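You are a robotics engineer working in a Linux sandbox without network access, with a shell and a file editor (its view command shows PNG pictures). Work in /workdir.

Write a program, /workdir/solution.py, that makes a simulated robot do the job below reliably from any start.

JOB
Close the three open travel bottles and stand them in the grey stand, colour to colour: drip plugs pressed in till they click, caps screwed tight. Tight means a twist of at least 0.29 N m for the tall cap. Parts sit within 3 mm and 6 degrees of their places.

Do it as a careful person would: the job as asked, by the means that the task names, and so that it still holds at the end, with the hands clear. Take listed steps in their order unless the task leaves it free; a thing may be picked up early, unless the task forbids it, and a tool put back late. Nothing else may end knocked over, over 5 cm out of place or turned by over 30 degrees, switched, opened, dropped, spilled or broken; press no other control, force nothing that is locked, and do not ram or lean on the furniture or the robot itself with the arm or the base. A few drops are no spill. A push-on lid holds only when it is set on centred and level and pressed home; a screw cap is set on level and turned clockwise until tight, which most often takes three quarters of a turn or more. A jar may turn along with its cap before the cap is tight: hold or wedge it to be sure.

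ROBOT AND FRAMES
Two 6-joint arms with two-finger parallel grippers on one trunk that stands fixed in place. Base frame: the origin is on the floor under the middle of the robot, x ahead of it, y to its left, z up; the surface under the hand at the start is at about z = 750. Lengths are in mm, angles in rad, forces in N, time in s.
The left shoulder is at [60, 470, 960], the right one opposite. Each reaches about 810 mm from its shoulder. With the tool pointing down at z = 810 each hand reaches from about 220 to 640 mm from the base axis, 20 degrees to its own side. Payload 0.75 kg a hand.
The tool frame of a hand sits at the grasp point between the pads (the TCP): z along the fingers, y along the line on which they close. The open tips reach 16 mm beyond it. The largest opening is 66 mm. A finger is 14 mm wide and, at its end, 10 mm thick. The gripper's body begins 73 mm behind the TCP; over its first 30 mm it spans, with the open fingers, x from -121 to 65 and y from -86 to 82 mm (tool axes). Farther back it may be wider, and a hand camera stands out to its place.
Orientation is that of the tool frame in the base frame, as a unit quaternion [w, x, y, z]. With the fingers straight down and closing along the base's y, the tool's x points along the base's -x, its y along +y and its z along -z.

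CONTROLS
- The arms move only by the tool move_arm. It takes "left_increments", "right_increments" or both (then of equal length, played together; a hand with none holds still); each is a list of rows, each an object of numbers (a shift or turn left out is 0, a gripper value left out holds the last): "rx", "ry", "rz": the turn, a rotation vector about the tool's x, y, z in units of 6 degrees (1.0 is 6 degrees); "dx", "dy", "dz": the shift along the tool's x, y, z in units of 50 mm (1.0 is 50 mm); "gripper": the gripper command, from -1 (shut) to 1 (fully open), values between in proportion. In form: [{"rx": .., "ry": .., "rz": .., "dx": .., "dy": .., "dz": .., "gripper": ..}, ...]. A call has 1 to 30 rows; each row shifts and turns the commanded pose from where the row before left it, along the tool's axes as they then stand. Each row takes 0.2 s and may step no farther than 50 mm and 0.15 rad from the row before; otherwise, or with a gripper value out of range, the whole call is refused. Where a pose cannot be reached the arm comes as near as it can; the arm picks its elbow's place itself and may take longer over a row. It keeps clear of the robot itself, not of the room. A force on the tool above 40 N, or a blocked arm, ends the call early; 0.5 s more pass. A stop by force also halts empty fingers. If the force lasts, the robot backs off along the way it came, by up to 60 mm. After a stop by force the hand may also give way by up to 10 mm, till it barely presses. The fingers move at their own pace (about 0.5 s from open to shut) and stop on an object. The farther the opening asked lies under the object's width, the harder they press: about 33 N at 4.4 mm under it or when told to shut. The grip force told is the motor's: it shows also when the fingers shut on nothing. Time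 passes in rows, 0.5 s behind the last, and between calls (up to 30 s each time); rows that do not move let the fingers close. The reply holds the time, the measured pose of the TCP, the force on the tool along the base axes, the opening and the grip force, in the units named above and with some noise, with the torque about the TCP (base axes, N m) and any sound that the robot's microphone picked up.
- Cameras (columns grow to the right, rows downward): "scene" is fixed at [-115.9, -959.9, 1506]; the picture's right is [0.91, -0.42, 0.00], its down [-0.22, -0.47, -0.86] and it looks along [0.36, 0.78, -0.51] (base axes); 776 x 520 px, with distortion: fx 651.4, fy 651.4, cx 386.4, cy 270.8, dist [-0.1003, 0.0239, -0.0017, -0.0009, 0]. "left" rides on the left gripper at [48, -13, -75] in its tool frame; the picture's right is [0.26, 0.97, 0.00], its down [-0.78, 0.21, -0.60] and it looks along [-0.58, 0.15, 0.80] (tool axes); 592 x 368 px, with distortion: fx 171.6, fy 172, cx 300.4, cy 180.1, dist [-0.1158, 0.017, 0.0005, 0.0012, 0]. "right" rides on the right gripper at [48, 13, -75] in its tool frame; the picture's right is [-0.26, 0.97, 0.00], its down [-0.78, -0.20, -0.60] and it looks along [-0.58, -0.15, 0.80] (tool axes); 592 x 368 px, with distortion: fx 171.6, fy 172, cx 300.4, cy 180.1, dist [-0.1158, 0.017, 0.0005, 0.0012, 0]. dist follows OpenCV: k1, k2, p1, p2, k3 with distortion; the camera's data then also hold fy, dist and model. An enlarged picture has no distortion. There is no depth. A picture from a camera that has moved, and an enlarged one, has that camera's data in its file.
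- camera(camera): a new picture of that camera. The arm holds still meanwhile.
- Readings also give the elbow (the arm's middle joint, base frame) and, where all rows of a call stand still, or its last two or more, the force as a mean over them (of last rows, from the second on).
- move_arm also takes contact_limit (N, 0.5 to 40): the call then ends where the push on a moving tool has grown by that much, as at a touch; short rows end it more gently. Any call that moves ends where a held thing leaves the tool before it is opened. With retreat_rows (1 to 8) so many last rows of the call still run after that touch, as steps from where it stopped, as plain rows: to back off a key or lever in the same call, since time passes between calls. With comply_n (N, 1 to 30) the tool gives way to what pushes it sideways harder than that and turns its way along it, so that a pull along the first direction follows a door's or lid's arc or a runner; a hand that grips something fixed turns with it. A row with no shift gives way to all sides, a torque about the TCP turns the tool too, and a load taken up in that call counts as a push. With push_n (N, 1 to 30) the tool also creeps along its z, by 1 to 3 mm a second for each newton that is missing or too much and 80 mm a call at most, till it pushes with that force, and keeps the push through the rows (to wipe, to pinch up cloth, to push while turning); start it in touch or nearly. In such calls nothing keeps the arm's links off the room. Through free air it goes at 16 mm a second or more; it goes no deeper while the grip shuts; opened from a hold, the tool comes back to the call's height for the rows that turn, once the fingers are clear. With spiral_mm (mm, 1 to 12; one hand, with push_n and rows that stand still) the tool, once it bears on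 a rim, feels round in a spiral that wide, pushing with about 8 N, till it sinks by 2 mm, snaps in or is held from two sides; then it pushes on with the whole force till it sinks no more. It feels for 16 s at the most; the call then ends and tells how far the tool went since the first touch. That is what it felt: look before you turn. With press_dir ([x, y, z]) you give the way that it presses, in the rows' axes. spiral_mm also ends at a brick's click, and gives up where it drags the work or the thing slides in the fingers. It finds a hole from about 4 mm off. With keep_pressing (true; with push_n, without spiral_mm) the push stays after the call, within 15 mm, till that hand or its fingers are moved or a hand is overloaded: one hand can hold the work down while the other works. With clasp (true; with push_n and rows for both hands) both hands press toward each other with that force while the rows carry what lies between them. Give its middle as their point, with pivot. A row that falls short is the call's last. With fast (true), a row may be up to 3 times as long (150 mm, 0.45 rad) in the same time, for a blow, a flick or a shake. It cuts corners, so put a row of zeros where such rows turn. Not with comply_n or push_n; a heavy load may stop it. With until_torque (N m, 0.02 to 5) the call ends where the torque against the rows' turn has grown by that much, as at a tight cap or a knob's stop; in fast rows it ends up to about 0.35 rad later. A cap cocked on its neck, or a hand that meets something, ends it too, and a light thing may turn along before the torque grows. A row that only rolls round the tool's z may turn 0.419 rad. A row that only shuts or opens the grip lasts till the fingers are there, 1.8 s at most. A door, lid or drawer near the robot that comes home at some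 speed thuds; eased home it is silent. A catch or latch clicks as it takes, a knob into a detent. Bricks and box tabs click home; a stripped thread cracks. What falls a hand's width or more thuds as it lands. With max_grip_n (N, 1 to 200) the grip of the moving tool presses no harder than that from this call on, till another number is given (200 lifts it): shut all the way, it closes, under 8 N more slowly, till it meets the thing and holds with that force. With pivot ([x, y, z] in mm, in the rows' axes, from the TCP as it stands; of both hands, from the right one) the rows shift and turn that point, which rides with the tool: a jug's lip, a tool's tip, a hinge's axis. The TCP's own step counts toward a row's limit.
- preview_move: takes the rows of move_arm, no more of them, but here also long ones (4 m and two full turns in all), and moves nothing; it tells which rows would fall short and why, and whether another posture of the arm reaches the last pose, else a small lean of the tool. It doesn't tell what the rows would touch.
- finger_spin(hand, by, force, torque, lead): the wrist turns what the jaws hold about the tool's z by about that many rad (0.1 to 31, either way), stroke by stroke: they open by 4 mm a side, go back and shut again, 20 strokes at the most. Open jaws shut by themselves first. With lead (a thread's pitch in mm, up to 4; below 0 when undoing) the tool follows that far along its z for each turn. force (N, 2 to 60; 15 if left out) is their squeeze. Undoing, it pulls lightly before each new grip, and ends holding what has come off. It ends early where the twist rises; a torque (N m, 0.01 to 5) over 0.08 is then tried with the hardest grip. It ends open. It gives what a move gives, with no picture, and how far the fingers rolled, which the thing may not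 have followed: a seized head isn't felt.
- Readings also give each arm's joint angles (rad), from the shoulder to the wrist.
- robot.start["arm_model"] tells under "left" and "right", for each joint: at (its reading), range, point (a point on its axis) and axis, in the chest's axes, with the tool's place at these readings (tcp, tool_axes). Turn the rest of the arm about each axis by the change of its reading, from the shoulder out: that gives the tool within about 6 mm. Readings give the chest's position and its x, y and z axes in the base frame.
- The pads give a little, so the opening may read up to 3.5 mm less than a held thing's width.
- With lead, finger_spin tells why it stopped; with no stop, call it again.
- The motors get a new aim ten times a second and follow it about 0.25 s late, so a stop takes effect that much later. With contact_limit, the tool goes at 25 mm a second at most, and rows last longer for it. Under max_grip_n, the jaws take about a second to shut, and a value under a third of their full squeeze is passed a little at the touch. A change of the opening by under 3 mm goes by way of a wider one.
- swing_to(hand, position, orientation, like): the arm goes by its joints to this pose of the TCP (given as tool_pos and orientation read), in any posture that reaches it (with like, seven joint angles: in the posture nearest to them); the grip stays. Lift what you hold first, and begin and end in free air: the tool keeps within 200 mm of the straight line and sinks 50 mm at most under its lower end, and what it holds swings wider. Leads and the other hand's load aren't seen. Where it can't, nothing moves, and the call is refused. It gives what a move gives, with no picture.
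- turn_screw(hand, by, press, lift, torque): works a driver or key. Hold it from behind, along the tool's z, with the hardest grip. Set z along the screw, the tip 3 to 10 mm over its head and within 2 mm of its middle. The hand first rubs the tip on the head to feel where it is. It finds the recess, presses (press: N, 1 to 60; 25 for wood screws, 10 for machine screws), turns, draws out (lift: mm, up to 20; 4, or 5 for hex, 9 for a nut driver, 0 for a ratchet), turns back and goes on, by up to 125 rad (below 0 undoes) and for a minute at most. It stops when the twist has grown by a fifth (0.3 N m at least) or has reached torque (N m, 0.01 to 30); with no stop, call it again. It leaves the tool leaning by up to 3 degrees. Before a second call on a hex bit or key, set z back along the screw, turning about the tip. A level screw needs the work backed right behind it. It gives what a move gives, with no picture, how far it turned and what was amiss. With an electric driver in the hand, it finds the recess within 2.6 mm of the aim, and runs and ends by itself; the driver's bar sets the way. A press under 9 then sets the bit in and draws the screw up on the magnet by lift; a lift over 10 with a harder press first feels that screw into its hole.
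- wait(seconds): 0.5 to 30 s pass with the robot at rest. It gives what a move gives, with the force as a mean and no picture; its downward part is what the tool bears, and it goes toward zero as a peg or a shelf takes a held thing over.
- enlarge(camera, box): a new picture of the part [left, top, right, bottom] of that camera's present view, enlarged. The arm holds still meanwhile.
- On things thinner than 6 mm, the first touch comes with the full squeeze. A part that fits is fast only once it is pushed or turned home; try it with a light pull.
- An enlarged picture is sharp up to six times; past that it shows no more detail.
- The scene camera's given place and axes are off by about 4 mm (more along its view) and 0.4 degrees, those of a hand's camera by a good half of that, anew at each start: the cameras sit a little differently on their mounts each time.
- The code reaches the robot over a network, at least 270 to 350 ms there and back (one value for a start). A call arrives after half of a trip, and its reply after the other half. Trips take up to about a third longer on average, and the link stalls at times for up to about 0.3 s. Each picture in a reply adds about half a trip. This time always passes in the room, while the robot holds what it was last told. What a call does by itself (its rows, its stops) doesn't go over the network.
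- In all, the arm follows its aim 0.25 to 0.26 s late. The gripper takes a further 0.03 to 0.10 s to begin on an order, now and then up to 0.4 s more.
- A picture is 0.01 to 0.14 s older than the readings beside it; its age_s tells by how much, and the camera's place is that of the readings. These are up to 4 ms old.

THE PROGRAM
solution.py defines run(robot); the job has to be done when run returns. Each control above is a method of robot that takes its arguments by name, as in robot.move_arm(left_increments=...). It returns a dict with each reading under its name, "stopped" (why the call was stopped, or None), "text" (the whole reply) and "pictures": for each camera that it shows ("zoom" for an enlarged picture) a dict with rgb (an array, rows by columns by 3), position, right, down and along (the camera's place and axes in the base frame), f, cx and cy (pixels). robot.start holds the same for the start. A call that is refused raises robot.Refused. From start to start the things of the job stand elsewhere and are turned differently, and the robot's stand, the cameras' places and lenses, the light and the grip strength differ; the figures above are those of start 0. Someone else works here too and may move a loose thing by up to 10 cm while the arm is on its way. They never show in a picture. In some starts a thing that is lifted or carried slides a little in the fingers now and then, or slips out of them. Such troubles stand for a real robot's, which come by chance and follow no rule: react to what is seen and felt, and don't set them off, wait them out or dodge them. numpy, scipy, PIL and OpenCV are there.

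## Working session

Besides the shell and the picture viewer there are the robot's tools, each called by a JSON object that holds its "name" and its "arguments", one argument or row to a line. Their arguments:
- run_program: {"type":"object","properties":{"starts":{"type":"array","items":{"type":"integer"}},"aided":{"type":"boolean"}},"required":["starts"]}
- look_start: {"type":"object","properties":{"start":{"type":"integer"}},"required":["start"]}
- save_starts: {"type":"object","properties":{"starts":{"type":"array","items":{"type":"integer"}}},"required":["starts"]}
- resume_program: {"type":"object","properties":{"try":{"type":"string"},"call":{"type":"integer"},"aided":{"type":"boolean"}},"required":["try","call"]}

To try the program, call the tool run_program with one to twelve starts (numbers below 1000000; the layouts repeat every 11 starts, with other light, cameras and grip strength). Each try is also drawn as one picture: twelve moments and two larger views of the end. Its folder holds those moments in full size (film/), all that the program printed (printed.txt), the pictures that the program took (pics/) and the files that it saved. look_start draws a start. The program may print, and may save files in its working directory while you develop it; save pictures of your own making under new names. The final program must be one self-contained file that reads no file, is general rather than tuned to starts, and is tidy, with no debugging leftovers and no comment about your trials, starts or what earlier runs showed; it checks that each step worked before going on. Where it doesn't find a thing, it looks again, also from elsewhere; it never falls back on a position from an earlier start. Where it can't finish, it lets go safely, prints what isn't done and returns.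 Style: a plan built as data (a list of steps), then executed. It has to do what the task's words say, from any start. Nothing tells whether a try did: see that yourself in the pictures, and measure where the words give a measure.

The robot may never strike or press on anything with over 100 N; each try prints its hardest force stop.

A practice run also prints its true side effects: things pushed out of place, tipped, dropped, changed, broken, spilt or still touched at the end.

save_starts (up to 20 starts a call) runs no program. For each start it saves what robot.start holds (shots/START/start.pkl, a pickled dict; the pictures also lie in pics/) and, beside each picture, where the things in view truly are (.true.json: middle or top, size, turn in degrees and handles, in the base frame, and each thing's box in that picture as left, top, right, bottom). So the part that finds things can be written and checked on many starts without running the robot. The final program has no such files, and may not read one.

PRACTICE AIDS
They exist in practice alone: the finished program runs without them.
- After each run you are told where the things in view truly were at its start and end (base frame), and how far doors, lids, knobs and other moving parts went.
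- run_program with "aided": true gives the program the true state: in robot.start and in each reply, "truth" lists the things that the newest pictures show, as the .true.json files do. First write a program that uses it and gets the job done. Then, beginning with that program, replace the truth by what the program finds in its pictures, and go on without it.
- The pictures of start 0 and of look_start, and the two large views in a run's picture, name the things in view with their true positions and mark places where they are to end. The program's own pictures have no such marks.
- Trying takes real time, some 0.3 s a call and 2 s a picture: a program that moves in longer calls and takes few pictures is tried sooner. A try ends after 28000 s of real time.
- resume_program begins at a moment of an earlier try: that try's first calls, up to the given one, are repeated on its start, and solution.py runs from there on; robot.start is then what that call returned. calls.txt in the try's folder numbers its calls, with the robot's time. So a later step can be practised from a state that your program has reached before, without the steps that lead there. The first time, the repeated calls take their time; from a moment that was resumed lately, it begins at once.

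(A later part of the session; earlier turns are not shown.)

View /workdir/start0/pics/000_scene.png

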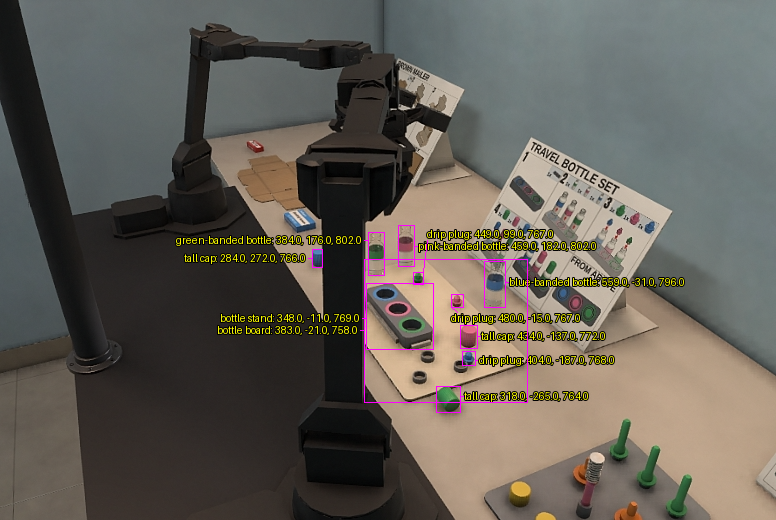

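```bash
cd /workdir/runs; grep -v " go \|swing\|  rec " 014_start17/debug.txt | cut -c1-200 | head -130
```

```text
[0 0] STEP find the stand
[4 4] STEP tie the left hand and its camera to the stand
[30 64] left n 8 zero [  1.7  -3.4  -6.4 -19.7 -38.2  15.7] mount [ 3.1  2.2 -4.1] err [0.5 0.8 1.2 0.9 1.  1.1 1.3 0.7]
[30 64] STEP tie the right hand and its camera to the stand
[62 136] right n 8 zero [ -1.8  -2.1  -2.2  33.3 -15.9  -3.1] mount [ 2.  -1.1 -2.8] err [0.6 0.2 0.4 0.4 0.6 0.6 0.4 0.2]
[62 136] STEP find the bottles, plugs and caps
[62 136] SEARCH all
[115 196]    found the blue bottle at [614.7  79.4 796. ] tilt 0.0 az 0 | err [ 1.2 -2.4  0. ] tilt 0 yaw 8
[115 196]    found the pink bottle at [514.1 278.5 802. ] tilt 0.0 az 0 | err [1.9 1.4 0. ] tilt 0 yaw -111
[115 196]    found the green bottle at [450.2 301.  802. ] tilt 0.0 az 0 | err [1.8 1.6 0. ] tilt 0 yaw 115
[115 196]    found the blue plug at [274.1 262.3 761.5] tilt 0.0 az 0 | err [1.9 1.2 0.5] tilt 0 yaw 180
[115 196]    found the pink plug at [560.1  -8.8 759.4] tilt 24.7 az -0 | err [ 4.9 -0.8 -4.6] tilt 25 yaw -61
[115 196]    found the green plug at [542.8 124.7 761.6] tilt 1.2 az 137 | err [ 5.1  0.7 -5.4] tilt 0 yaw 137
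[115 196]    found the blue cap at [ 476.7 -131.8  766.4] tilt 0.0 az 0 | err [ 4.  -1.1  0.4] tilt 0 yaw 108
[115 196]    found the pink cap at [277.5  82.5 766.4] tilt 0.0 az 0 | err [-0.1 -0.5  0.4] tilt 0 yaw -6
[115 196]    found the green cap at [ 531.  -150.8  766.4] tilt 0.0 az 0 | err [ 5.4 -2.9  0.4] tilt 0 yaw -18
[115 196] STEP stand the blue bottle in its hole
[118 196] PLAN toward_seat the blue bottle left g45f lean 45 hd -15 c 0.5+0.1 to [386.  200.6 762. ] g45 sweep 0 []
[123 220]   fit l 0.95 d [-3.4 -1.5 -0.2] the blue bottle at [611.3  77.9 795.8] tilt 0.2 az -41 | err [-2.2 -3.9 -0.2] tilt 0 yaw 8
[126 225]   fit l 0.69 d [-0.3 -0.4 -0. ] the blue bottle at [611.   77.5 795.7] tilt 0.1 az -110 | err [-2.6 -4.3 -0.3] tilt 0 yaw 8
[129 230]     shut l 33.3 32.8
[133 237]   load 0.71/7 dfoot [-1.4 -0.1 -2.5] dtilt 2.1 w 33.3 the blue bottle at [384.7 198.4 850.9] tilt 2.7 az 73 | err [-1.2 -5.2  1.9] tilt 0 yaw 98
[134 237]   seat [386.2 198.  762. ] stand [385.8 138. ] 89.6
[149 261]    line_up -> rise 22.3 F [-1.3  1.8  0.4] off [-0.4  1.1]
[151 263]    sink -> rise 21.2 F [-2.6  1.6  9.7] off [0.3 1.1]
[155 268]   load 0.69/7 dfoot [-0.3  0.1 -0.5] dtilt 0.3 w 33.4 the blue bottle at [384.7 197.9 850.3] tilt 3.0 az 72 | err [-0.5 -2.1  2.3] tilt 0 yaw 98
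[156 268]   seat [386.5 197.8 762. ] stand [386.  137.8] 89.6
[161 277]    line_up -> rise 23.8 F [-0.2 -0.3  1. ] off [-0.5  0. ]
[163 279]    sink -> rise 21.4 F [-2.3 -0.1  9.4] off [0.3 0.1]
[167 284]   load 0.70/7 dfoot [0.1 0.  0. ] dtilt 0.1 w 33.4 the blue bottle at [385.2 197.8 851. ] tilt 3.1 az 68 | err [-1.3 -2.   2. ] tilt 0 yaw 97
[168 284]   seat [386.6 197.9 762. ] stand [386.2 137.9] 89.5
[173 293]    line_up -> rise 23.7 F [ 0.2 -0.8  1.1] off [0.2 0.1]
[175 295]    sink -> rise 21.5 F [-2.3  1.8  8.9] off [ 0.5 -0.1]
[179 300]   load 0.70/7 dfoot [0.1 0.1 0.1] dtilt 0.2 w 33.4 the blue bottle at [384.7 197.7 852.3] tilt 2.6 az 69 | err [-1.  -2.2  2.3] tilt 0 yaw 97
[180 300]   seat [386.6 197.9 762. ] stand [386.2 137.9] 89.5
[185 309]    line_up -> rise 22.6 F [-1.   0.7  1. ] off [-0.5  0. ]
[187 312]    sink -> rise 21.3 F [-4.1  0.6 11.6] off [0.4 0.2]
[191 316]   load 0.64/7 dfoot [-0.1 -0.  -0.2] dtilt 0.1 w 33.4 the blue bottle at [385.2 198.2 851.7] tilt 2.7 az 73 | err [-1.5 -2.7  1.7] tilt 0 yaw 97
[192 316]   seat [386.9 197.8 762. ] stand [386.3 137.8] 89.5
[202 333]    line_up -> rise 22.7 F [-0.1  0.7  0.2] off [-0.3  0.5]
[204 336]    sink -> rise 21.8 F [-2.8 -0.3 11.6] off [0.3 0.7]
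[208 340]   load 0.67/7 dfoot [-0.2  0.  -0.2] dtilt 0.1 w 33.4 the blue bottle at [385.6 198.3 851.8] tilt 2.7 az 75 | err [-1.3 -2.5  1.8] tilt 0 yaw 96
[209 340]   seat [387.  197.9 762. ] stand [386.4 137.9] 89.4
[224 364]    line_up -> rise 23.1 F [ 0.7 -1.   1.4] off [-0.1 -0.2]
[226 366]    sink -> rise 21.2 F [-3.4  0.2  9.9] off [ 0.  -0.6]
[231 372]   load 0.70/7 dfoot [0.5 0.  0.8] dtilt 0.6 w 33.1 the blue bottle at [386.8 199.1 853.3] tilt 2.4 az 83 | err [-1.3 -1.8  1.3] tilt 0 yaw 97
[232 372]   seat [387.2 198.1 762. ] stand [386.6 138.1] 89.4
[237 382]    line_up -> rise 23.4 F [ 3.6 -5.1 -2.7] off [0.1 0.3]
[239 384]    sink -> rise 21.6 F [-5.1  2.9  8.8] off [0.4 0.4]
[243 389]   load 0.71/7 dfoot [ 0.1 -0.   0. ] dtilt 0.1 w 33.1 the blue bottle at [386.4 199.8 852. ] tilt 2.1 az 80 | err [-1.8 -2.4  2. ] tilt 0 yaw 96
[244 389]   seat [387.4 197.8 762. ] stand [386.8 137.8] 89.4
[259 412]    line_up -> rise 23.7 F [-1.9  2.9  0.7] off [0.1 0. ]
[261 415]    sink -> rise 21.2 F [-4.1  2.3  9.6] off [ 0.8 -0.1]
[265 420]   load 0.61/7 dfoot [-0.8  0.1 -1.2] dtilt 0.8 w 33.1 the blue bottle at [384.6 198.5 851.6] tilt 2.8 az 72 | err [-1.8 -3.2  2.6] tilt 0 yaw 96
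[266 420]   seat [387.4 197.7 762. ] stand [386.7 137.7] 89.4
[281 443]    line_up -> rise 21.8 F [-3.4  4.1  0.5] off [ 0.5 -0.5]
[283 446]    sink -> rise 21.5 F [ 2.2 -3.5  4.1] off [0.2 0.2]
[285 449] PRINT Setback while trying to stand the blue bottle in its hole: the blue bottle keeps catching on the rim
[289 456]   load 0.58/7 dfoot [ 2.4 -0.1  5.3] dtilt 3.0 w 33.0 the blue bottle at [616.8  81.6 838.1] tilt 0.4 az -150 | err [-2.3  0.4 -1.9] tilt 0 yaw 6
[295 467]   fit l 0.97 d [ 0.   1.7 -0.7] the blue bottle at [611.1  78.1 795.6] tilt 0.1 az -7 | err [-1.9  0.9 -0.4] tilt 0 yaw 6
[301 478] PLAN toward_seat the blue bottle left g45 lean 45 hd -15 c 0.2+0.5 to [387.4 197.7 762. ] g45 sweep 0 []
[303 486]   fit l 0.89 d [ 0.2 -0.9  0.2] the blue bottle at [611.4  77.2 795.7] tilt 0.3 az 8 | err [-1.7 -0.1 -0.3] tilt 0 yaw 6
[305 489]   fit l 0.96 d [-0.7  0.1  0.3] the blue bottle at [610.7  77.3 796. ] tilt 0.5 az 16 | err [-2.4  0.1  0. ] tilt 0 yaw 6
[308 494]     shut l 33.4 32.9
[311 500]   load 1.00/1 dfoot [-0.6 -0.   1.3] dtilt 0.3 w 33.4 the blue bottle at [389.  197.4 847.8] tilt 0.7 az 80 | err [-0.4  0.7  0.8] tilt 1 yaw 95
[312 500]   seat [388.8 197.6 762. ] stand [388.  137.6] 89.2
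[327 524]    line_up -> rise 23.5 F [ 0.1 -0.4  0.3] off [ 0.1 -0.1]
[329 526]    sink -> rise 18.6 F [-0.9 -0.2  5.3] off [ 0.1 -0.2]
[333 531]   load 0.98/1 dfoot [ 0.6  0.1 -0.3] dtilt 0.8 w 33.4 the blue bottle at [387.4 198.  846.6] tilt 1.6 az 79 | err [-2.4  1.3  0.6] tilt 0 yaw 94
[334 531]   seat [388.6 197.8 762. ] stand [387.8 137.8] 89.2
[349 554]    line_up -> rise 22.4 F [-1.3  2.   0.9] off [-0.4  0.8]
[355 562]    sink -> rise 1.1 F [-3.6  2.3  9. ] off [-0.6 -0.7]
[359 567]   fit l 0.93 d [1.5 0.6 0.7] the blue bottle at [389.  197.4 809.8] tilt 0.7 az 168 | err [-1.6 -0.4  1.8] tilt 0 yaw 94
[359 567] STEP press the blue drip plug in till it clicks
[362 567] PLAN toward_seat the blue plug left g0 lean 0 hd -45 c 0.0+0.9 to [389.  197.4 846. ] g0 sweep 0 []
[367 583]   fit l 1.00 d [-3.1 -2.8 -0.1] the blue plug at [271.  259.5 761.4] tilt 0.5 az 36 | err [-4.4  0.1  0.4] tilt 0 yaw 180
[370 587]   fit l 0.99 d [-0.2 -0.3  0.2] the blue plug at [270.8 259.2 761.7] tilt 0.6 az 57 | err [-4.6 -0.2  0.7] tilt 0 yaw 180
[373 592]     shut l 11.2 32.9
[377 599]   load 0.96/1 dfoot [-0.1  0.1  0.3] dtilt 0.1 w 11.2 the blue plug at [404.1 191.1 889.7] tilt 0.4 az -62 | err [-2.4  2.5 -0.3] tilt 1 yaw -166
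[378 599]   fit l 0.91 d [-1.   2.3 -0. ] the blue bottle at [387.6 200.1 808. ] tilt 0.4 az 10 | err [-3.   2.3 -0. ] tilt 0 yaw 94
[378 599]   seat [387.6 200.1 846. ] stand [387.8 137.8] 89.2
[388 616]    line_up -> rise 11.0 F [-0.7  0.7  0.7] off [-0.2  0.4]
[392 621]    >> snap 
[392 621]    sink -> rise -0.5 F [ 0.5  0.2 10.2] off [ 1.7 -1.5]
[392 621]    press -> rise -0.5 F [ 0.5  0.2 10.2] off 
[396 625]   fit l 1.00 d [-2.   1.2  1.2] the blue plug at [387.2 199.9 858.2] tilt 0.4 az 141 | err [-3.4  2.1  0.2] tilt 0 yaw -166
[396 625] STEP set the blue cap on its bottle
[399 625] PLAN toward_seat the blue cap right g60 lean 60 hd 15 c 0.2+0.8 to [387.6 200.1 843. ] g60 sweep 0 []
[406 647]   fit r 0.84 d [-3.3  1.8 -0.7] the blue cap at [ 473.5 -130.1  765.7] tilt 0.0 az -14 | err [ 1.3  4.3 -0.3] tilt 0 yaw 108
[409 651]   fit r 1.00 d [-0.3  0.1 -0. ] the blue cap at [ 473.2 -129.9  765.6] tilt 0.1 az -68 | err [ 1.   4.4 -0.4] tilt 0 yaw 108
[412 656]     shut r 27.8 32.6
[418 663] PRINT Setback while trying to set the blue cap on its bottle: the right arm has no clear way
[422 670]   load 1.00/1 dfoot [-0.2 -0.   0.5] dtilt 0.6 w 27.8 the blue cap at [ 475.1 -133.4  804.4] tilt 0.3 az -73 | err [ 1.   4.  -0.6] tilt 1 yaw 108
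[428 679]   fit r 1.00 d [0.2 0.3 0.3] the blue cap at [ 474.  -131.2  765.5] tilt 0.2 az -144 | err [ 0.9  4.2 -0.5] tilt 0 yaw 107
[435 690] PLAN toward_seat the blue cap right g60 lean 60 hd 15 c 0.5+1.1 to [387.6 200.1 843. ] g60 sweep 0 []
[440 705]   fit r 0.99 d [ 0.6  0.1 -0. ] the blue cap at [ 474.5 -131.1  765.5] tilt 0.5 az -150 | err [ 1.4  4.3 -0.5] tilt 0 yaw 107
[442 708]   fit r 0.99 d [-1.  -0.1  0.5] the blue cap at [ 473.6 -131.2  766. ] tilt 0.3 az -139 | err [ 0.5  4.2 -0. ] tilt 0 yaw 107
[445 713]     shut r 27.7 32.8
[452 722] PRINT Setback while trying to set the blue cap on its bottle: the right arm has no clear way
[456 729]   load 0.97/1 dfoot [ 0.3 -0.2  0.9] dtilt 0.2 w 27.7 the blue cap at [ 474.5 -131.8  808.3] tilt 0.3 az -60 | err [ 0.4  3.6 -0.7] tilt 0 yaw 108
[462 738]   fit r 0.99 d [1.2 1.2 0.2] the blue cap at [ 475.4 -129.5  765.2] tilt 0.9 az -170 | err [ 2.3  4.9 -0.8] tilt 0 yaw 107
[469 748] PLAN toward_seat the blue cap right g60 lean 61 hd 15 c 0.8+1.4 to [387.6 200.1 843. ] g60 sweep 0 []
[474 764]   fit r 0.92 d [-0.1 -0.2  0.1] the blue cap at [ 475.3 -129.7  765.3] tilt 1.0 az -157 | err [ 2.2  4.7 -0.7] tilt 0 yaw 107
[476 766]   fit r 0.88 d [-1.1 -0.1  0.5] the blue cap at [ 474.2 -129.7  765.8] tilt 0.8 az -154 | err [ 1.1  4.7 -0.2] tilt 0 yaw 107
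[479 771]     shut r 27.7 33.4
[485 778] PRINT Setback while trying to set the blue cap on its bottle: the right arm has no clear way
[489 785]   load 0.97/1 dfoot [ 0.1 -0.1  0. ] dtilt 0.4 w 27.7 the blue cap at [ 477.3 -131.7  808.2] tilt 0.5 az -98 | err [ 1.2  3.7 -0.8] tilt 1 yaw 108
[495 794]   fit r 0.97 d [ 1.4  0.9 -0. ] the blue cap at [ 476.7 -129.3  765.2] tilt 1.2 az -164 | err [ 2.5  4.1 -0.8] tilt 0 yaw 107
[502 804] PLAN toward_seat the blue cap right g60 lean 61 hd 15 c 1.1+1.7 to [387.6 200.1 843. ] g60 sweep 0 []
[507 819]   fit r 0.92 d [-0.1 -0.2  0.2] the blue cap at [ 476.5 -129.5  765.5] tilt 1.3 az -162 | err [ 2.4  3.9 -0.5] tilt 0 yaw 107
[509 822]   fit r 0.99 d [-1.1 -0.3  0.4] the blue cap at [ 475.4 -129.8  765.9] tilt 0.8 az -153 | err [ 1.3  3.6 -0.1] tilt 0 yaw 107
[512 827]     shut r 27.8 32.9
[518 834] PRINT Setback while trying to set the blue cap on its bottle: the right arm has no clear way
[522 841]   load 0.98/1 dfoot [ 0.6 -0.1  0.5] dtilt 0.2 w 27.8 the blue cap at [ 476.2 -129.6  806.8] tilt 0.9 az -131 | err [ 1.1  3.8 -0.2] tilt 1 yaw 108
[528 850]   fit r 0.99 d [0.5 1.  0.1] the blue cap at [ 475.9 -129.3  765.3] tilt 0.1 az -173 | err [ 0.8  4.1 -0.7] tilt 0 yaw 107
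[535 860] PLAN toward_seat the blue cap right g0 lean 0 hd 7 c 0.0+0.0 to [ 374.2 -122.   750. ] g0 sweep 0 []
[538 871]   fit r 0.72 d [ 0.1 -0.2  0.8] the blue cap at [ 476.  -129.5  766.1] tilt 0.4 az -117 | err [0.9 3.9 0.1] tilt 0 yaw 107
[540 874]   fit r 0.92 d [ 0.2  0.2 -0.3] the blue cap at [ 476.3 -129.4  765.8] tilt 0.3 az -129 | err [ 1.1  4.  -0.2] tilt 0 yaw 107
[543 879]     shut r 28.0 33.4
[546 883]   load 0.79/7 dfoot [-0.1 -0.3 -0.1] dtilt 0.4 w 28.0 the blue cap at [ 374.9 -122.2  808.4] tilt 0.3 az 159 | err [ 1.6  2.8 -0.6] tilt 1 yaw 137
[552 893]   fit r 0.86 d [-0.5 -0.5 -0.4] the blue cap at [ 374.  -123.   765.6] tilt 0.3 az -86 | err [ 0.8  3.  -0.4] tilt 0 yaw 138
[552 893] PLAN toward_seat the blue cap left g30 lean 30 hd -60 c 0.3+0.2 to [387.6 200.1 843. ] g30 sweep 0 []
[557 910]   fit l 0.94 d [-4.  -3.8  3.7] the blue cap at [ 370.  -126.8  769.3] tilt 0.6 az 68 | err [-3.2 -0.9  3.3] tilt 0 yaw 138
[560 914]   fit l 0.96 d [-0.1 -0.1  0.2] the blue cap at [ 369.9 -126.9  769.5] tilt 0.7 az 59 | err [-3.3 -1.   3.5] tilt 0 yaw 138
[563 919]     shut l 27.5 33.3
[566 925]   load 1.00/1 dfoot [-0.9  0.1  0.3] dtilt 0.2 w 27.5 the blue cap at [389.  197.6 902.9] tilt 0.6 az 91 | err [-1.6  0.7 -0.1] tilt 0 yaw -177
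[567 925]   fit l 0.87 d [ 0.4 -2.3  0. ] the blue plug at [388.  197.8 857.5] tilt 0.3 az 85 | err [-2.6 -0.  -0.5] tilt 0 yaw -166
[567 925]   seat [388.  197.8 843. ] stand [387.8 137.8] 89.2
[572 933]    line_up -> rise 15.3 F [ 0.2 -0.2  1.8] off [0.2 0.4]
[577 939]    sink -> rise 0.6 F [-3.5  2.5 12.4] off [ 1.4 -1.4]
```

```bash
cd /workdir/dev; cat p2d_parts.py
```

```text
# ---------------------------------------------------------------- parts in pictures

LYING_TILT = {"bottle": 90 * DEG, "plug": 117 * DEG, "cap": 90 * DEG}
COLOUR_HEIGHT = {"bottle": 49.3, "plug": 9.0, "cap": 16.5}


def arc_normals(view, points, outward):
    pixels = view.project(points)
    normals = unit(np.gradient(pixels, axis=0)[:, ::-1] * [1, -1])
    side = ((view.project(points + 0.1 * outward) - pixels) * normals).sum(1)
    return np.c_[points, pixels, normals * np.sign(side)[:, None]]


def band_outline(view, bottle):
    """The near edges and the sides of the band: the glass bends whatever lies behind them."""
    low, high, radius = BAND
    eye = carry(inverse(bottle.pose), view.eye)
    half = np.arccos(radius / max(np.hypot(*eye[:2]), radius + 3))
    around = np.array([level(bearing(eye) + share * half) for share in np.linspace(-0.9, 0.9, 24)])
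    edges = [(around * radius + UP * low, -UP), (around * radius + UP * high, UP)]
    for side in (level(bearing(eye) - half), level(bearing(eye) + half)):
        edges.append((side * radius + np.outer(np.linspace(low + 2, high - 2, 12), UP), side))
    rows = [arc_normals(view, carry(bottle.pose, points), bottle.pose[:3, :3] @ way) for points, way in edges]
    return np.split(np.concatenate(rows), [3, 5], 1)


def part_outline(view, part):
    if part.kind == "bottle":
        return band_outline(view, part)
    return outline(view, [carry(part.pose, solid) for solid in solids_of(part.kind)])


def colour_middle(part):
    return part.foot + part.axis * COLOUR_HEIGHT[part.kind]


def opaque_solids(part):
    if part.kind == "bottle":
        return [carry(part.pose, np.concatenate([circle(16) * BAND[2] + UP * z for z in BAND[:2]]))]
    return [carry(part.pose, solid) for solid in solids_of(part.kind, 16)]


def uncovered(view, pixels, covers, margin=1.5):
    free = view.shows(pixels, 2)
    for hull in covers:
        free &= depth_in(hull, pixels) < -margin
    return free


def rim_outline(view, part):
    """The edges of the flat faces that look toward the camera, where the part does not hide them."""
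    ring, rows = circle(48) @ part.pose[:3, :3].T, [np.zeros((0, 7))]
    hulls = [hull_of(view, carry(part.pose, solid)) for solid in solids_of(part.kind)]
    for piece, height, radius in RIMS[part.kind]:
        middle = part.foot + part.axis * height
        if unit(view.eye - middle) @ part.axis > 0.15:
            points = (middle + ring * radius)[::1 if radius > 5 else 3]
            pixels, normals = loop_normals(view, points, points - middle)
            rows.append(np.c_[points, pixels, normals][uncovered(view, pixels, hulls[piece + 1:])])
    return np.split(np.concatenate(rows), [3, 5], 1)


def mouth_edges(view, bottle, covers, span):
    """The dark line of a bottle's mouth, if the picture looks into it."""
    ring = circle(48) @ bottle.pose[:3, :3].T
    points = bottle.foot + bottle.axis * MOUTH[0] + ring * MOUTH[1]
    if unit(view.eye - points.mean(0)) @ bottle.axis < 0.45 or view.scale(points[0]) < 2:
        return np.zeros((0, 7)), 0
    pixels, normals = loop_normals(view, points, ring)
    reach = int(np.clip(1.8 * view.scale(points[0]), 3, 14))
    steps, light = profiles(view, "light", pixels, normals, span + reach / 2)
    beside = np.minimum(light[:, :-2 * reach], light[:, 2 * reach:])
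    offset, dip = peaks(steps[reach:-reach], 1 - light[:, reach:-reach] / (beside + 5))
    free = uncovered(view, pixels, covers)
    return np.c_[points, pixels + normals * offset[:, None], normals][free & (dip > 0.2)], 0.7 * free.sum()


def edges_of(view, part, covers, span, closed):
    """Model points of a part with the edges found for them, and how many points should have shown.

    Colour fades where a face is seen at a grazing angle, so close pictures go by any sharp edge too.
    """
    points, pixels, normals = part_outline(view, part)
    edges, usable = colour_edges(view, part.colour, pixels, normals, span)
    free = uncovered(view, pixels, covers) & ~view.is_black(pixels - 2 * normals)
    if part.kind == "plug" and closed:
        free &= (points - part.foot) @ part.axis > SEAT_DEPTH["plug"] + 1
    scale, found = view.scale(part.middle), []
    if scale > 3:
        sharp, clear = sharp_edges(view, edges, normals, 1.5)
        edges[clear] = sharp[clear]
        if span < 2.5 * scale:
            edges[~usable], usable[~usable] = sharp_edges(view, pixels[~usable], normals[~usable], span)
        rim, places, outward = rim_outline(view, part)
        sharp, clear = sharp_edges(view, places, outward, span)
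        plain = uncovered(view, places, covers)
        found.append((np.c_[rim, sharp, outward][plain & clear], 0.8 * plain.sum()))
    if part.kind == "bottle" and not closed:
        found.append(mouth_edges(view, part, covers, span))
    rows, counts = zip((np.c_[points, edges, normals][free & usable], free.sum()), *found)
    return np.concatenate(rows), sum(counts)


@dataclass(eq=False)
class Sight:
    """A picture of a part, the outlines that cover it there and how far (mm) its aim may be off."""
    view: View
    covers: list
    drift: float = 0.0
    share: float = 0.0
    count: float = 0.0
    fitted_pose: np.ndarray = None

    def tint(self, colour, points):
        """How fully points show a colour (0 to 1), and which of them are in plain view."""
        pixels = self.view.project(points)
        plain = uncovered(self.view, pixels, self.covers) & ~self.view.is_black(pixels)
        return np.clip(2 * self.view.sample(colour, pixels, 0) / TINT_LEVEL[colour] - 1, 0, 1), plain

    def near_side(self, kind, points):
        """Where colour shows for parts at these points: a bottle has it on its wall only."""
        return points + unit((self.view.eye - points) * [1, 1, 0]) * (BAND[2] if kind == "bottle" else 0)

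    def shows(self, part):
        """Whether a part is where it is thought to be, or None if that place is hidden."""
        spot = self.near_side(part.kind, colour_middle(part))
        tint, plain = self.tint(part.colour, spot + block(*[(-3, 0, 3)] * 3))
        return tint[plain].mean() > 0.4 if plain.mean() > 0.7 else None


def slid_into_place(part, sights, reach):
    """The part, shifted level to where the pictures have its colour inside its outline only."""
    ticks = np.arange(-reach, reach + 1, 3.0)
    shifts = block(ticks, ticks, [0])
    score = -0.2 * np.linalg.norm(shifts, axis=1)
    for view in (sight.view for sight in sights):
        points, _, normals = part_outline(view, part)
        pixels, step = view.project(points + shifts[:, None]), normals * 2.5 * view.scale(part.middle)
        for way in (-1, 1):
            tint = view.sample(part.colour, pixels + way * step, 0) / TINT_LEVEL[part.colour]
            score -= way * np.clip(2 * tint - 1, 0, 1).sum(1)
    return part.shifted(shifts[score.argmax()])


def fit_part(part, sights, sigma, slacks=(5, 3.5, 2, 1.2, 0.8), basis=np.eye(3), closed=False):
    """Move a part till its edges lie on its pictures; each sight is told how well they then do."""
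    centre = frame(basis, colour_middle(part))
    local = inverse(centre) @ part.pose
    scales = [sight.view.scale(centre[:3, 3]) for sight in sights]
    sigma = np.r_[sigma, np.repeat([max(sight.drift, 1e-3) for sight in sights], 2)]
    x = np.zeros(len(sigma))

    def camera(k, x):
        pose = sights[k].view.pose
        return shifted(pose, pose[:3, :2] @ x[6 + 2 * k:8 + 2 * k])

    for slack in slacks:
        pose, data = centre @ nudge(x[:6]) @ local, []
        for k, (sight, scale) in enumerate(zip(sights, scales)):
            span = max(2.0, slack * scale)
            aimed = copy.copy(sight.view)
            aimed.pose = camera(k, x)
            rows, sight.count = edges_of(aimed, replace(part, pose=pose), sight.covers, span, closed)
            data.append((carry(inverse(pose), rows[:, :3]), rows[:, 3:5], rows[:, 5:], max(0.4, span / 6)))

        def misfits(x):
            pose = centre @ nudge(x[:6]) @ local
            return [((sights[k].view.project(carry(pose, points), camera(k, x)) - edges) * normals).sum(1)
                    for k, (points, edges, normals, _) in enumerate(data)]

        x, _ = robust_fit(lambda x: np.concatenate([m / d[3] for m, d in zip(misfits(x), data)]),
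                          x, sigma, 1.0, 2)
    for k, (sight, scale, misfit) in enumerate(zip(sights, scales, misfits(x))):
        sight.fitted_pose = camera(k, x)
        sight.share = min(1.0, (abs(misfit) < max(0.8, 0.4 * scale)).sum() / max(sight.count, 25))
    return replace(part, pose=centre @ nudge(x[:6]) @ local)


def agreement(sights):
    """How well a fit suits its pictures, with the worst of three or more left out."""
    shares = sorted(sight.share for sight in sights)
    return float(np.mean(shares[-2:]) * 0.85 + np.mean(shares) * 0.15) if len(shares) > 1 else 0.0


def resting(kind, colour, spot, floor, tilt=0.0, heading=0.0):
    """A part at rest on a floor, with the middle of its colour over a spot."""
    part = Part(kind, colour, frame(rot_z(heading) @ rot_y(tilt), np.zeros(3)))
    return part.shifted(spot - colour_middle(part)).set_on(floor)


def recognise(kinds, colour, spot, floor, sights):
    """The part and pose that best explain a patch of colour, and their agreement with the pictures."""
    guesses = []
    for kind in kinds:
        standing = resting(kind, colour, spot, floor)
        guesses.append(slid_into_place(standing, sights, 18) if kind == "bottle" else standing)
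        if kind != "bottle" or spot[2] < 785:
            turns = range(0, 180 if kind == "cap" else 360, 45)
            guesses += [resting(kind, colour, spot, floor, LYING_TILT[kind], turn * DEG) for turn in turns]
    for slacks, keep in (((7, 4, 2), 4), ((4, 3, 2, 1.2, 1), 1)):
        rated = []
        for guess in guesses:
            sway = 0.02 if guess.kind == "bottle" else 0.25
            fitted = fit_part(guess, sights, [6, 6, 3, sway, sway, 0.35], slacks)
            afloat = abs(fitted.points()[:, 2].min() - floor)
            rated.append((agreement(sights) - 0.03 * max(afloat - 7, 0), fitted))
        rated.sort(key=lambda pair: -pair[0])
        guesses = [fitted for _, fitted in rated[:keep]]
    return guesses[0], rated[0][0]


def top_looks_closed(sight, cap):
    """Whether the end of a cap that a picture shows agrees with its pose; None if neither end shows."""
    view = sight.view
    facing = unit(view.eye - cap.middle) @ cap.axis
    end = cap.middle + cap.axis * np.sign(facing) * cap.length / 2
    rings = np.concatenate([end + circle(24) @ cap.pose[:3, :3].T * radius for radius in (3, 6, 8, 10)])
    pixels = view.project(rings, sight.fitted_pose)
    if abs(facing) < 0.45 or sight.share < 0.6 or not uncovered(view, pixels, sight.covers).all() or (
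            np.mean(view.sample(cap.colour, pixels) > TINT_LEVEL[cap.colour]) < 0.9):
        return None
    light = np.log(view.sample("light", pixels) + 5)
    slope = np.c_[rings - end, np.ones(len(light))]
    unevenness = np.std(light - slope @ np.linalg.lstsq(slope, light, rcond=1e-6)[0])
    return None if 0.025 < unevenness < 0.05 else (unevenness < 0.03) == (facing > 0)


def colour_spots(sights, kind, colour, stand, height):
    """Places at one height where several pictures agree on a colour, the clearest first."""
    cell = 3.0
    along, sideways = np.meshgrid(np.arange(-430, 411, cell), np.arange(-315, 191, cell))
    ground = np.stack([along, sideways, 0 * along], -1) @ rot_z(stand.heading).T + stand.centre
    ground[..., 2] = height
    votes, voters = 0, 0
    for sight in sights:
        tint, plain = sight.tint(colour, sight.near_side(kind, ground))
        votes, voters = votes + tint * plain, voters + plain
    share = np.float32(np.clip(votes - 1, 0, None) / np.maximum(voters - 1, 1))
    share[(abs(along) < 95) & (abs(sideways) < 31)] = 0
    share = cv2.GaussianBlur(share, (0, 0), 5 / cell) * np.where(sideways < -265, 0.5, 1)
    tops = np.argwhere((share == cv2.dilate(share, np.ones((9, 9)))) & (share > 0.2))
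    return [ground[tuple(top)] for top in sorted(tops, key=lambda top: -share[tuple(top)])]
```

```bash
cd /workdir/dev; cat f1.py; python3 f1.py 014_start17 123 126 133 155 305 311 333 359
```

```text
from off import *
run=sys.argv[1]; calls=[int(c) for c in sys.argv[2:]]
L=loadlog(run); ims=[]
for e in L:
    if e['tag'] in('fit','load') and e['sight']['view']['call'] in calls:
        s=unpacks([e['sight']])[0]; v=s.view
        im=draw(v,Part(*e['prior']),col=(255,0,0))
        if e['seen']: draw(v,Part(*e['seen']),im)
        for h in s.covers:
            cv2.polylines(im,[np.int32(h[1]).reshape(-1,1,2)],True,(0,255,255),1)
        cv2.putText(im,f"{v.d['call']} {e['share']:.2f}",(5,20),0,0.7,(255,255,255),2)
        ims.append(fitsize(im))
sheet(ims,2)
```

View /workdir/pics/a.png

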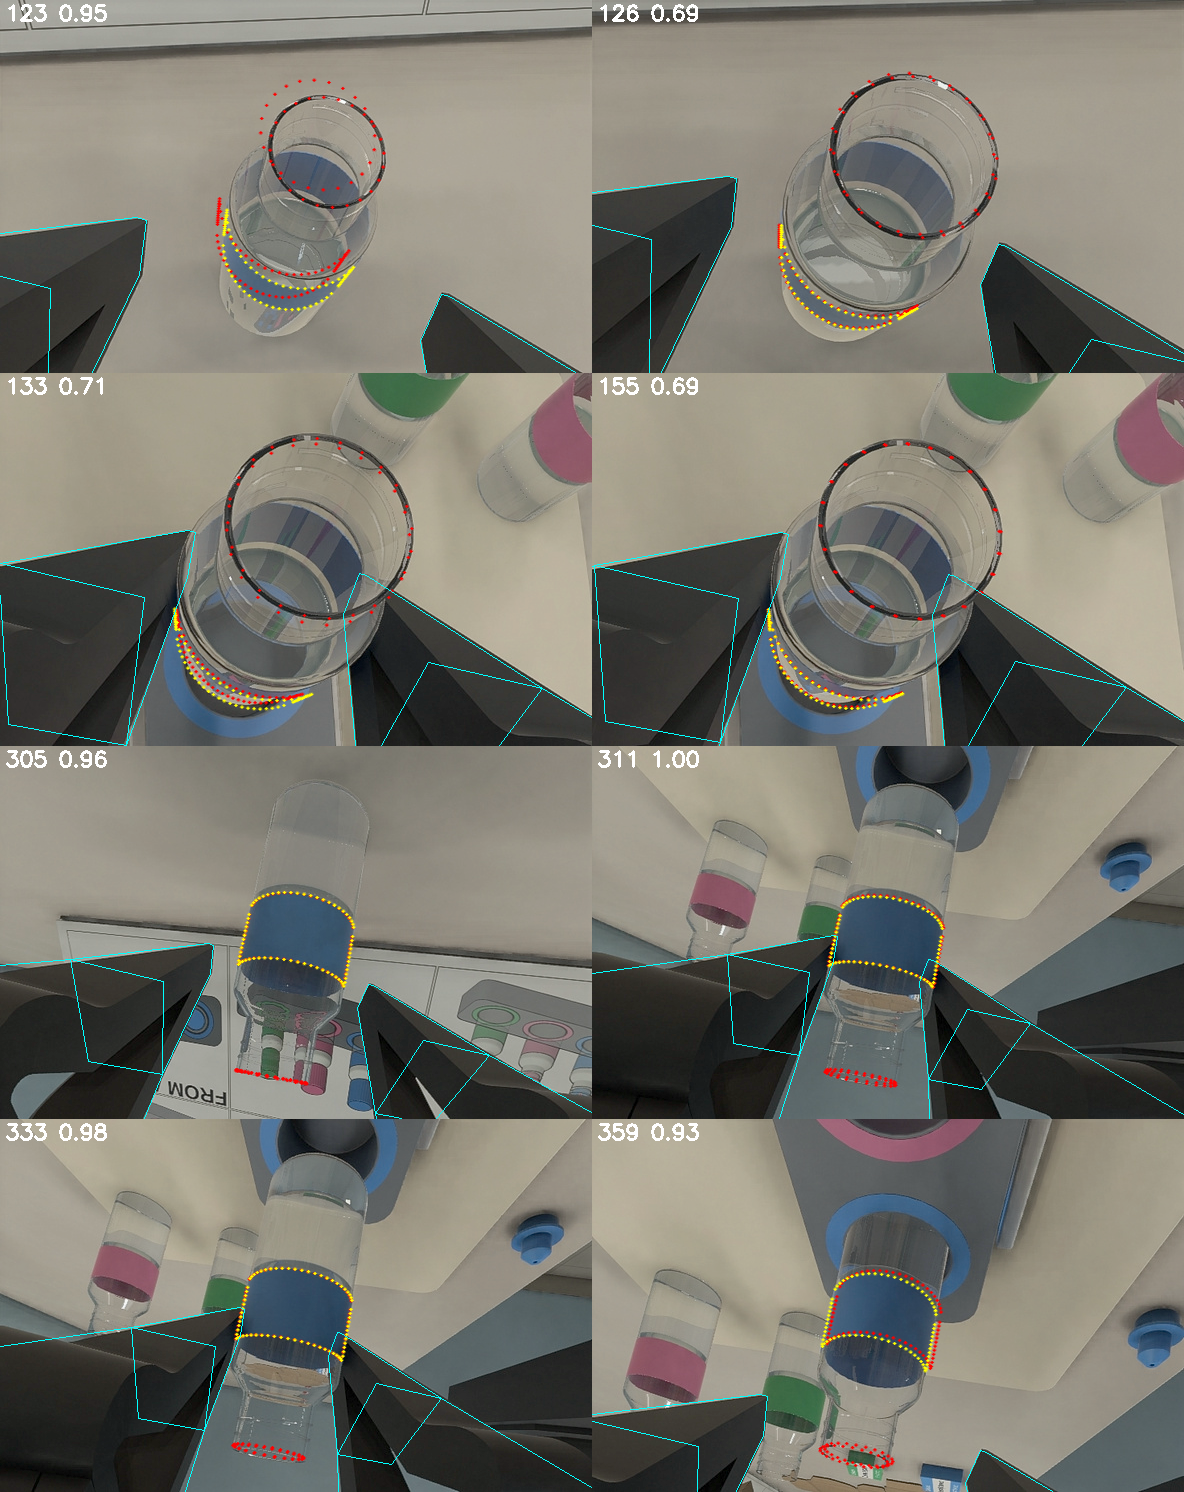

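```bash
cd /workdir/runs; awk -F'[][ ]' '$2>=410 && $2<=423' 014_start17/debug.txt | cut -c1-200; sed -n '/^ *41[2-9]/p' 014_start17/calls.txt | cut -c1-400; echo; awk -F'[][ ]' '$2>=209 && $2<=224' 014_start21/debug.txt | cut -c1-200;  sed -n '/^ *2[12][0-9][^0-9]/p' 014_start21/calls.txt | cut -c1-300; grep -c REFUSED 014_*/debug.txt; grep -c "swing . ok" 014_*/debug.txt
```

```text
[410 653]       go r n2 z 778.1 e [-1.6  0.8 -1.3] [0.  0.2 0.3] F [-2.8 -1.9  1.9]
[411 654]       go r n2 z 778.4 e [ 1.3 -0.2  1.4] [-0.2 -0.3 -0.2] F [-3.  -4.5  2.3]
[412 656]     shut r 27.8 32.6
[416 663]      swing r REFUSED 46 d 1.28 [463.  -16.6 956.4] the blue cap
[417 663]      swing r REFUSED 46 d 1.09 [463.  -16.6 956.4] the blue cap
[418 663]      swing r REFUSED 46 d 2.40 [463.  -16.6 956.4] the blue cap
[418 663] PRINT Setback while trying to set the blue cap on its bottle: the right arm has no clear way
[420 667]   go  put_down
[421 670]       go r n10 z 817.0 e [-0.4 -1.1 -2.8] [-0.   0.  -0.2] F [0.7 0.5 1.9]
[422 670]   load 1.00/1 dfoot [-0.2 -0.   0.5] dtilt 0.6 w 27.8 the blue cap at [ 475.1 -133.4  804.4] tilt 0.3 az -73 | err [ 1.   4.  -0.6] tilt 1 yaw 108
[423 673]       go r n5 z 785.9 e [0.8 0.3 1.1] [-0.1 -0.2 -0.2] F [-1.9 -2.8  1.4]
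412 655.9 s move_arm
413 658.0 s move_arm
414 660.7 s move_arm
415 663.0 s move_arm
416 665.6 s wait
417 667.1 s wait
418 670.2 s move_arm
419 670.5 s enlarge

[209 346]       go r n2 z 767.1 e [0.4 0.2 2.2] [ 0.3  0.  -0.5] F [-5.1 -5.8  6.8]
[210 347]     shut r 11.4 32.9
[213 353]      swing r ok 219 d 0.01 [ 462.9 -117.9  869.7] the blue plug
[215 355]      swing r REFUSED 7 d 1.46 [465.4 -40.2 865.3] the blue plug
[218 360]      swing r REFUSED 21 d 1.29 [461.6  31.4 956.4] the blue plug
[221 365]      swing r REFUSED 35 d 1.20 [ 448.4   86.6 1037.3] the blue plug
[221 365] PRINT Setback while trying to press the blue drip plug in till it clicks: the right arm has no clear way
[222 366]   go  put_down
[223 370]       go r n15 z 800.7 e [0.6 1.6 1.7] [ 0.9  0.3 -0.9] F [0.  1.2 1.1]
[224 370]   load 0.68/7 dfoot [ 3.  -0.6  1.3] dtilt 0.7 w 11.3 the blue plug at [ 475.8 -106.6  792.3] tilt 117.5 az -150 | err [-2.3 -0.8 -1.7] tilt 116 yaw -75
210 347.3 s move_arm
211 349.3 s move_arm
212 351.6 s move_arm
213 352.6 s swing_to
214 354.8 s move_arm
215 357.4 s move_arm
216 359.8 s move_arm
217 362.4 s move_arm
218 364.6 s move_arm
219 366.2 s wait
220 370.2 s move_arm
221 370.5 s enlarge
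222 372.9 s move_arm
223 374.7 s move_arm
224 375.9 s move_arm
225 377.1 s move_arm
226 379.2 s move_arm
227 379.4 s enlarge
228 381.0 s wait
229 382.3 s swing_to
014_start13/debug.txt:0
014_start14/debug.txt:0
014_start15/debug.txt:1
014_start17/debug.txt:12
014_start18/debug.txt:1
014_start19/debug.txt:0
014_start20/debug.txt:0
014_start21/debug.txt:3
014_start13/debug.txt:23
014_start14/debug.txt:33
014_start15/debug.txt:29
014_start17/debug.txt:31
014_start18/debug.txt:24
014_start19/debug.txt:20
014_start20/debug.txt:25
014_start21/debug.txt:39
```

```bash
cd /workdir/runs; grep -n "PRINT\|>>" 014_start{13,15,18,19,20}/debug.txt 013_*/debug.txt | grep -v snap | cut -c1-220; n=$(grep -n "left the tool" 014_start20/debug.txt | head -1 | cut -d: -f1); sed -n "$((n-14)),$((n+22))p" 014_start20/debug.txt | cut -c1-200
```

```text
014_start13/debug.txt:599:[739 1173] PRINT All three bottles are closed and stand in their holes.
014_start15/debug.txt:175:[284 537] PRINT Setback while trying to screw the green cap tight: the two hands find no room together at the green bottle
014_start15/debug.txt:179:[300 562] PRINT Setback while trying to screw the green cap tight: the two hands find no room together at the green bottle
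014_start15/debug.txt:183:[315 588] PRINT Setback while trying to screw the green cap tight: the two hands find no room together at the green bottle
014_start15/debug.txt:187:[330 615] PRINT Setback while trying to screw the green cap tight: the two hands find no room together at the green bottle
014_start15/debug.txt:192:[346 643] PRINT Setback while trying to screw the green cap tight: the two hands find no room together at the green bottle
014_start15/debug.txt:196:[361 669] PRINT Setback while trying to screw the green cap tight: the two hands find no room together at the green bottle
014_start15/debug.txt:201:[377 697] PRINT Setback while trying to screw the green cap tight: the two hands find no room together at the green bottle
014_start15/debug.txt:205:[392 724] PRINT Setback while trying to screw the green cap tight: the two hands find no room together at the green bottle
014_start15/debug.txt:209:[407 752] PRINT Setback while trying to screw the green cap tight: the two hands find no room together at the green bottle
014_start15/debug.txt:210:[414 769] PRINT Setback while trying to screw the green cap tight: the two hands find no room together at the green bottle
014_start15/debug.txt:306:[512 935]    >>  stopped (right hand): the arm was blocked (hand on the robot's body); the commanded pose is now the measured one
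014_start15/debug.txt:307:[512 935] PRINT Setback while trying to set the pink cap on its bottle: the right arm was stopped: stopped (right hand): the arm was blocked (hand on the robot's body); the commanded pose is now
014_start15/debug.txt:312:[522 955]    >>  stopped (right hand): the arm was blocked (hand on the robot's body); the commanded pose is now the measured one
014_start15/debug.txt:313:[522 955] PRINT Setback while trying to set the pink cap on its bottle: the right arm was stopped: stopped (right hand): the arm was blocked (hand on the robot's body); the commanded pose is now
014_start15/debug.txt:612:[849 1490] PRINT Not done: screw the green cap tight
014_start18/debug.txt:486:[596 943]    >>  stopped (left hand): the arm was blocked (hand on the robot's body); the commanded pose is now the measured one
014_start18/debug.txt:487:[596 943] PRINT Setback while trying to press the blue drip plug in till it clicks: the left arm was stopped: stopped (left hand): the arm was blocked (hand on the robot's body); the commanded p
014_start18/debug.txt:499:[612 974] PRINT Setback while trying to press the blue drip plug in till it clicks: the fingers did not close on the blue plug
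014_start18/debug.txt:515:[634 1014] PRINT Setback while trying to press the blue drip plug in till it clicks: the fingers did not close on the blue plug
014_start18/debug.txt:530:[655 1054] PRINT Setback while trying to press the blue drip plug in till it clicks: the fingers did not close on the blue plug
014_start18/debug.txt:692:[838 1357] PRINT All three bottles are closed and stand in their holes.
014_start19/debug.txt:601:[706 1154] PRINT All three bottles are closed and stand in their holes.
014_start20/debug.txt:231:[322 535]    >>  stopped in row 6 (left hand): the held thing left the tool; the commanded pose is now the measured one
014_start20/debug.txt:232:[322 535] PRINT Setback while trying to stand the pink bottle in its hole: the left arm was stopped: stopped in row 6 (left hand): the held thing left the tool; the commanded pose is now the mea
014_start20/debug.txt:667:[799 1292] PRINT All three bottles are closed and stand in their holes.
013_start0/debug.txt:109:[201 339] PRINT Setback while trying to set the green cap on its bottle: the green cap is not where it was
013_start0/debug.txt:117:[221 379] PRINT Setback while trying to set the green cap on its bottle: it found no way there; nothing moved
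013_start0/debug.txt:122:[230 396] PRINT Setback while trying to set the green cap on its bottle: it found no way there; nothing moved
013_start0/debug.txt:132:[251 433] PRINT Setback while trying to set the green cap on its bottle: it found no way there; nothing moved
013_start0/debug.txt:141:[263 452] PRINT Setback while freeing the hands: the green cap is not where it was
013_start0/debug.txt:149:[282 491] PRINT Setback while trying to set the green cap on its bottle: it found no way there; nothing moved
013_start0/debug.txt:656:[831 1353] PRINT All three bottles are closed and stand in their holes.
013_start1/debug.txt:603:[720 1146] PRINT All three bottles are closed and stand in their holes.
013_start5/debug.txt:289:[362 609] PRINT Setback while trying to set the blue cap on its bottle: the blue cap keeps catching on the rim
013_start5/debug.txt:301:[377 641] PRINT Setback while trying to set the blue cap on its bottle: the blue plug is not home
013_start5/debug.txt:314:[395 667] PRINT Setback while trying to set the blue cap on its bottle: the blue bottle is not where it was
013_start5/debug.txt:323:[405 683] PRINT Setback while freeing the hands: the blue plug is not where it was
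013_start5/debug.txt:975:[1109 1804] PRINT All three bottles are closed and stand in their holes.
[304 504]       go r n7 z 825.8 e [-0.5 -0.7 -3.8] [-0.1 -0.1  0.2] F [ 2.6  3.2 -2.9]
[305 504]   fit l 0.97 d [ 0.9 -0.  -1.7] the blue cap at [408.4 113.7 856. ] tilt 0.7 az 79 | err [0.4 0.7 0. ] tilt 0 yaw -137
[305 504] STEP stand the pink bottle in its hole
[308 504] PLAN toward_seat the pink bottle left g0 lean 0 hd -30 c 0.0+0.0 to [405.5  53.  762. ] g0 sweep 0 []
[310 513]      swing r ok 39 d 0.68 [ 520.8 -208.7  913.8] 
[311 516]   go  close_in
[312 520]       go l n10 z 878.7 e [1.3 1.6 0.2] [-0.   0.   0.5] F [ 2.3 -0.8 -1.7]
[313 521]      swing l ok 204 d 0.01 [374.4 323.5 879. ] 
[315 522]   fit l 1.00 d [ 0.  -0.9 -0.7] the pink bottle at [371.4 324.7 795.3] tilt 0.6 az 5 | err [ 0.9 -0.6 -0.7] tilt 0 yaw -84
[316 525]       go l n7 z 826.6 e [-1.8  0.1  0. ] [ 0.2  0.1 -0.5] F [0.  0.3 1.6]
[317 525]   fit l 1.00 d [-0.1 -0.   0.6] the pink bottle at [371.3 324.6 795.9] tilt 0.5 az 16 | err [ 0.7 -0.6 -0.1] tilt 0 yaw -84
[318 527]       go l n2 z 819.2 e [-0.4  0.  -0.9] [-0.1  0.2 -0.1] F [ 1.4 -0.8  1.5]
[319 529]       go l n2 z 814.4 e [-0.3 -0.1 -0. ] [ 0.1  0.2 -0. ] F [-0.1 -1.2  1.6]
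[320 530]     shut l 33.9 32.7
[322 535]    >>  stopped in row 6 (left hand): the held thing left the tool; the commanded pose is now the measured one
[322 535] PRINT Setback while trying to stand the pink bottle in its hole: the left arm was stopped: stopped in row 6 (left hand): the held thing left the tool; the commanded pose is now the measured 
[325 539]      swing l ok 28 d 0.00 [374.9 321.4 955.7] 
[326 542] SEARCH [('bottle', 'pink')]
[336 553]   rec [ 616.9 -165.5  804. ] 0.08 n=3 the pink bottle at [ 618.2 -167.2  793.8] tilt 0.2 az 71 | err [ 254.3 -482.7   -2.2] tilt 0 yaw -58
[338 553]   rec [ 349.7 -193.6  804. ] 0.09 n=2 the pink bottle at [ 356.  -200.3  796.4] tilt 0.1 az 39 | err [  -7.6 -517.7    0.4] tilt 0 yaw -58
[341 553]   rec [368.5 316.3 804. ] 1.00 n=3 the pink bottle at [368.3 317.7 795.8] tilt 0.3 az 57 | err [ 0.8  0.4 -0.2] tilt 0 yaw -58
[341 553]    found the pink bottle at [368.3 317.7 796. ] tilt 0.0 az 0 | err [0.8 0.4 0. ] tilt 0 yaw -58
[344 553] PLAN toward_seat the pink bottle left g15f lean 15 hd 150 c 0.0+0.2 to [405.5  53.  762. ] g15 sweep 0 []
[345 568]   go  close_in
[346 571]       go l n11 z 877.7 e [1.  0.4 0.5] [-0.  -0.3 -0.1] F [-3.7  2.3  0. ]
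[348 572]   fit l 0.76 d [ 0.6 -0.4 -0.6] the pink bottle at [368.9 317.3 795.4] tilt 0.4 az -124 | err [ 1.4 -0.  -0.6] tilt 0 yaw -58
[349 576]       go l n7 z 823.3 e [-1.   0.9 -1.3] [-0.1 -0.1  0.2] F [-0.6 -0.3  1. ]
[350 576]   fit l 0.96 d [-0.5  0.1  0. ] the pink bottle at [368.3 317.4 795.4] tilt 0.3 az -38 | err [ 0.9  0.1 -0.6] tilt 0 yaw -58
[351 578]       go l n2 z 816.5 e [-1.9 -0.6 -1. ] [ 0.   0.3 -0.1] F [-0.8  0.2  2. ]
[352 580]       go l n2 z 811.9 e [ 0.6 -0.1  0.3] [-0.1 -0.2  0.3] F [-0.5  0.   1.5]
[353 581]     shut l 34.1 32.8
[358 593]   load 0.87/1 dfoot [-0.4 -0.6 -0.4] dtilt 0.8 w 34.2 the pink bottle at [406.7  54.1 849.7] tilt 0.8 az -72 | err [ 0.2  0.  -0.3] tilt 1 yaw -163
[359 593]   seat [406.9  53.9 762. ] stand [406.9  53.9] 89.5
[359 593]   go  line_up
[360 596]       go l n2 z 868.2 e [ 1.1  0.5 -0.9] [0.2 0.1 0.1] F [ 5.  -7.9 -0.9]
[361 597]       go l n3 z 855.9 e [ 0.2 -0.2 -2.2] [ 0.  -0.1  0.1] F [ 0.7 -0.6  0.9]
[362 599]       go l n2 z 853.2 e [ 0.3  0.  -0.9] [-0.1 -0.  -0. ] F [ 0.2 -0.2  1.5]
```

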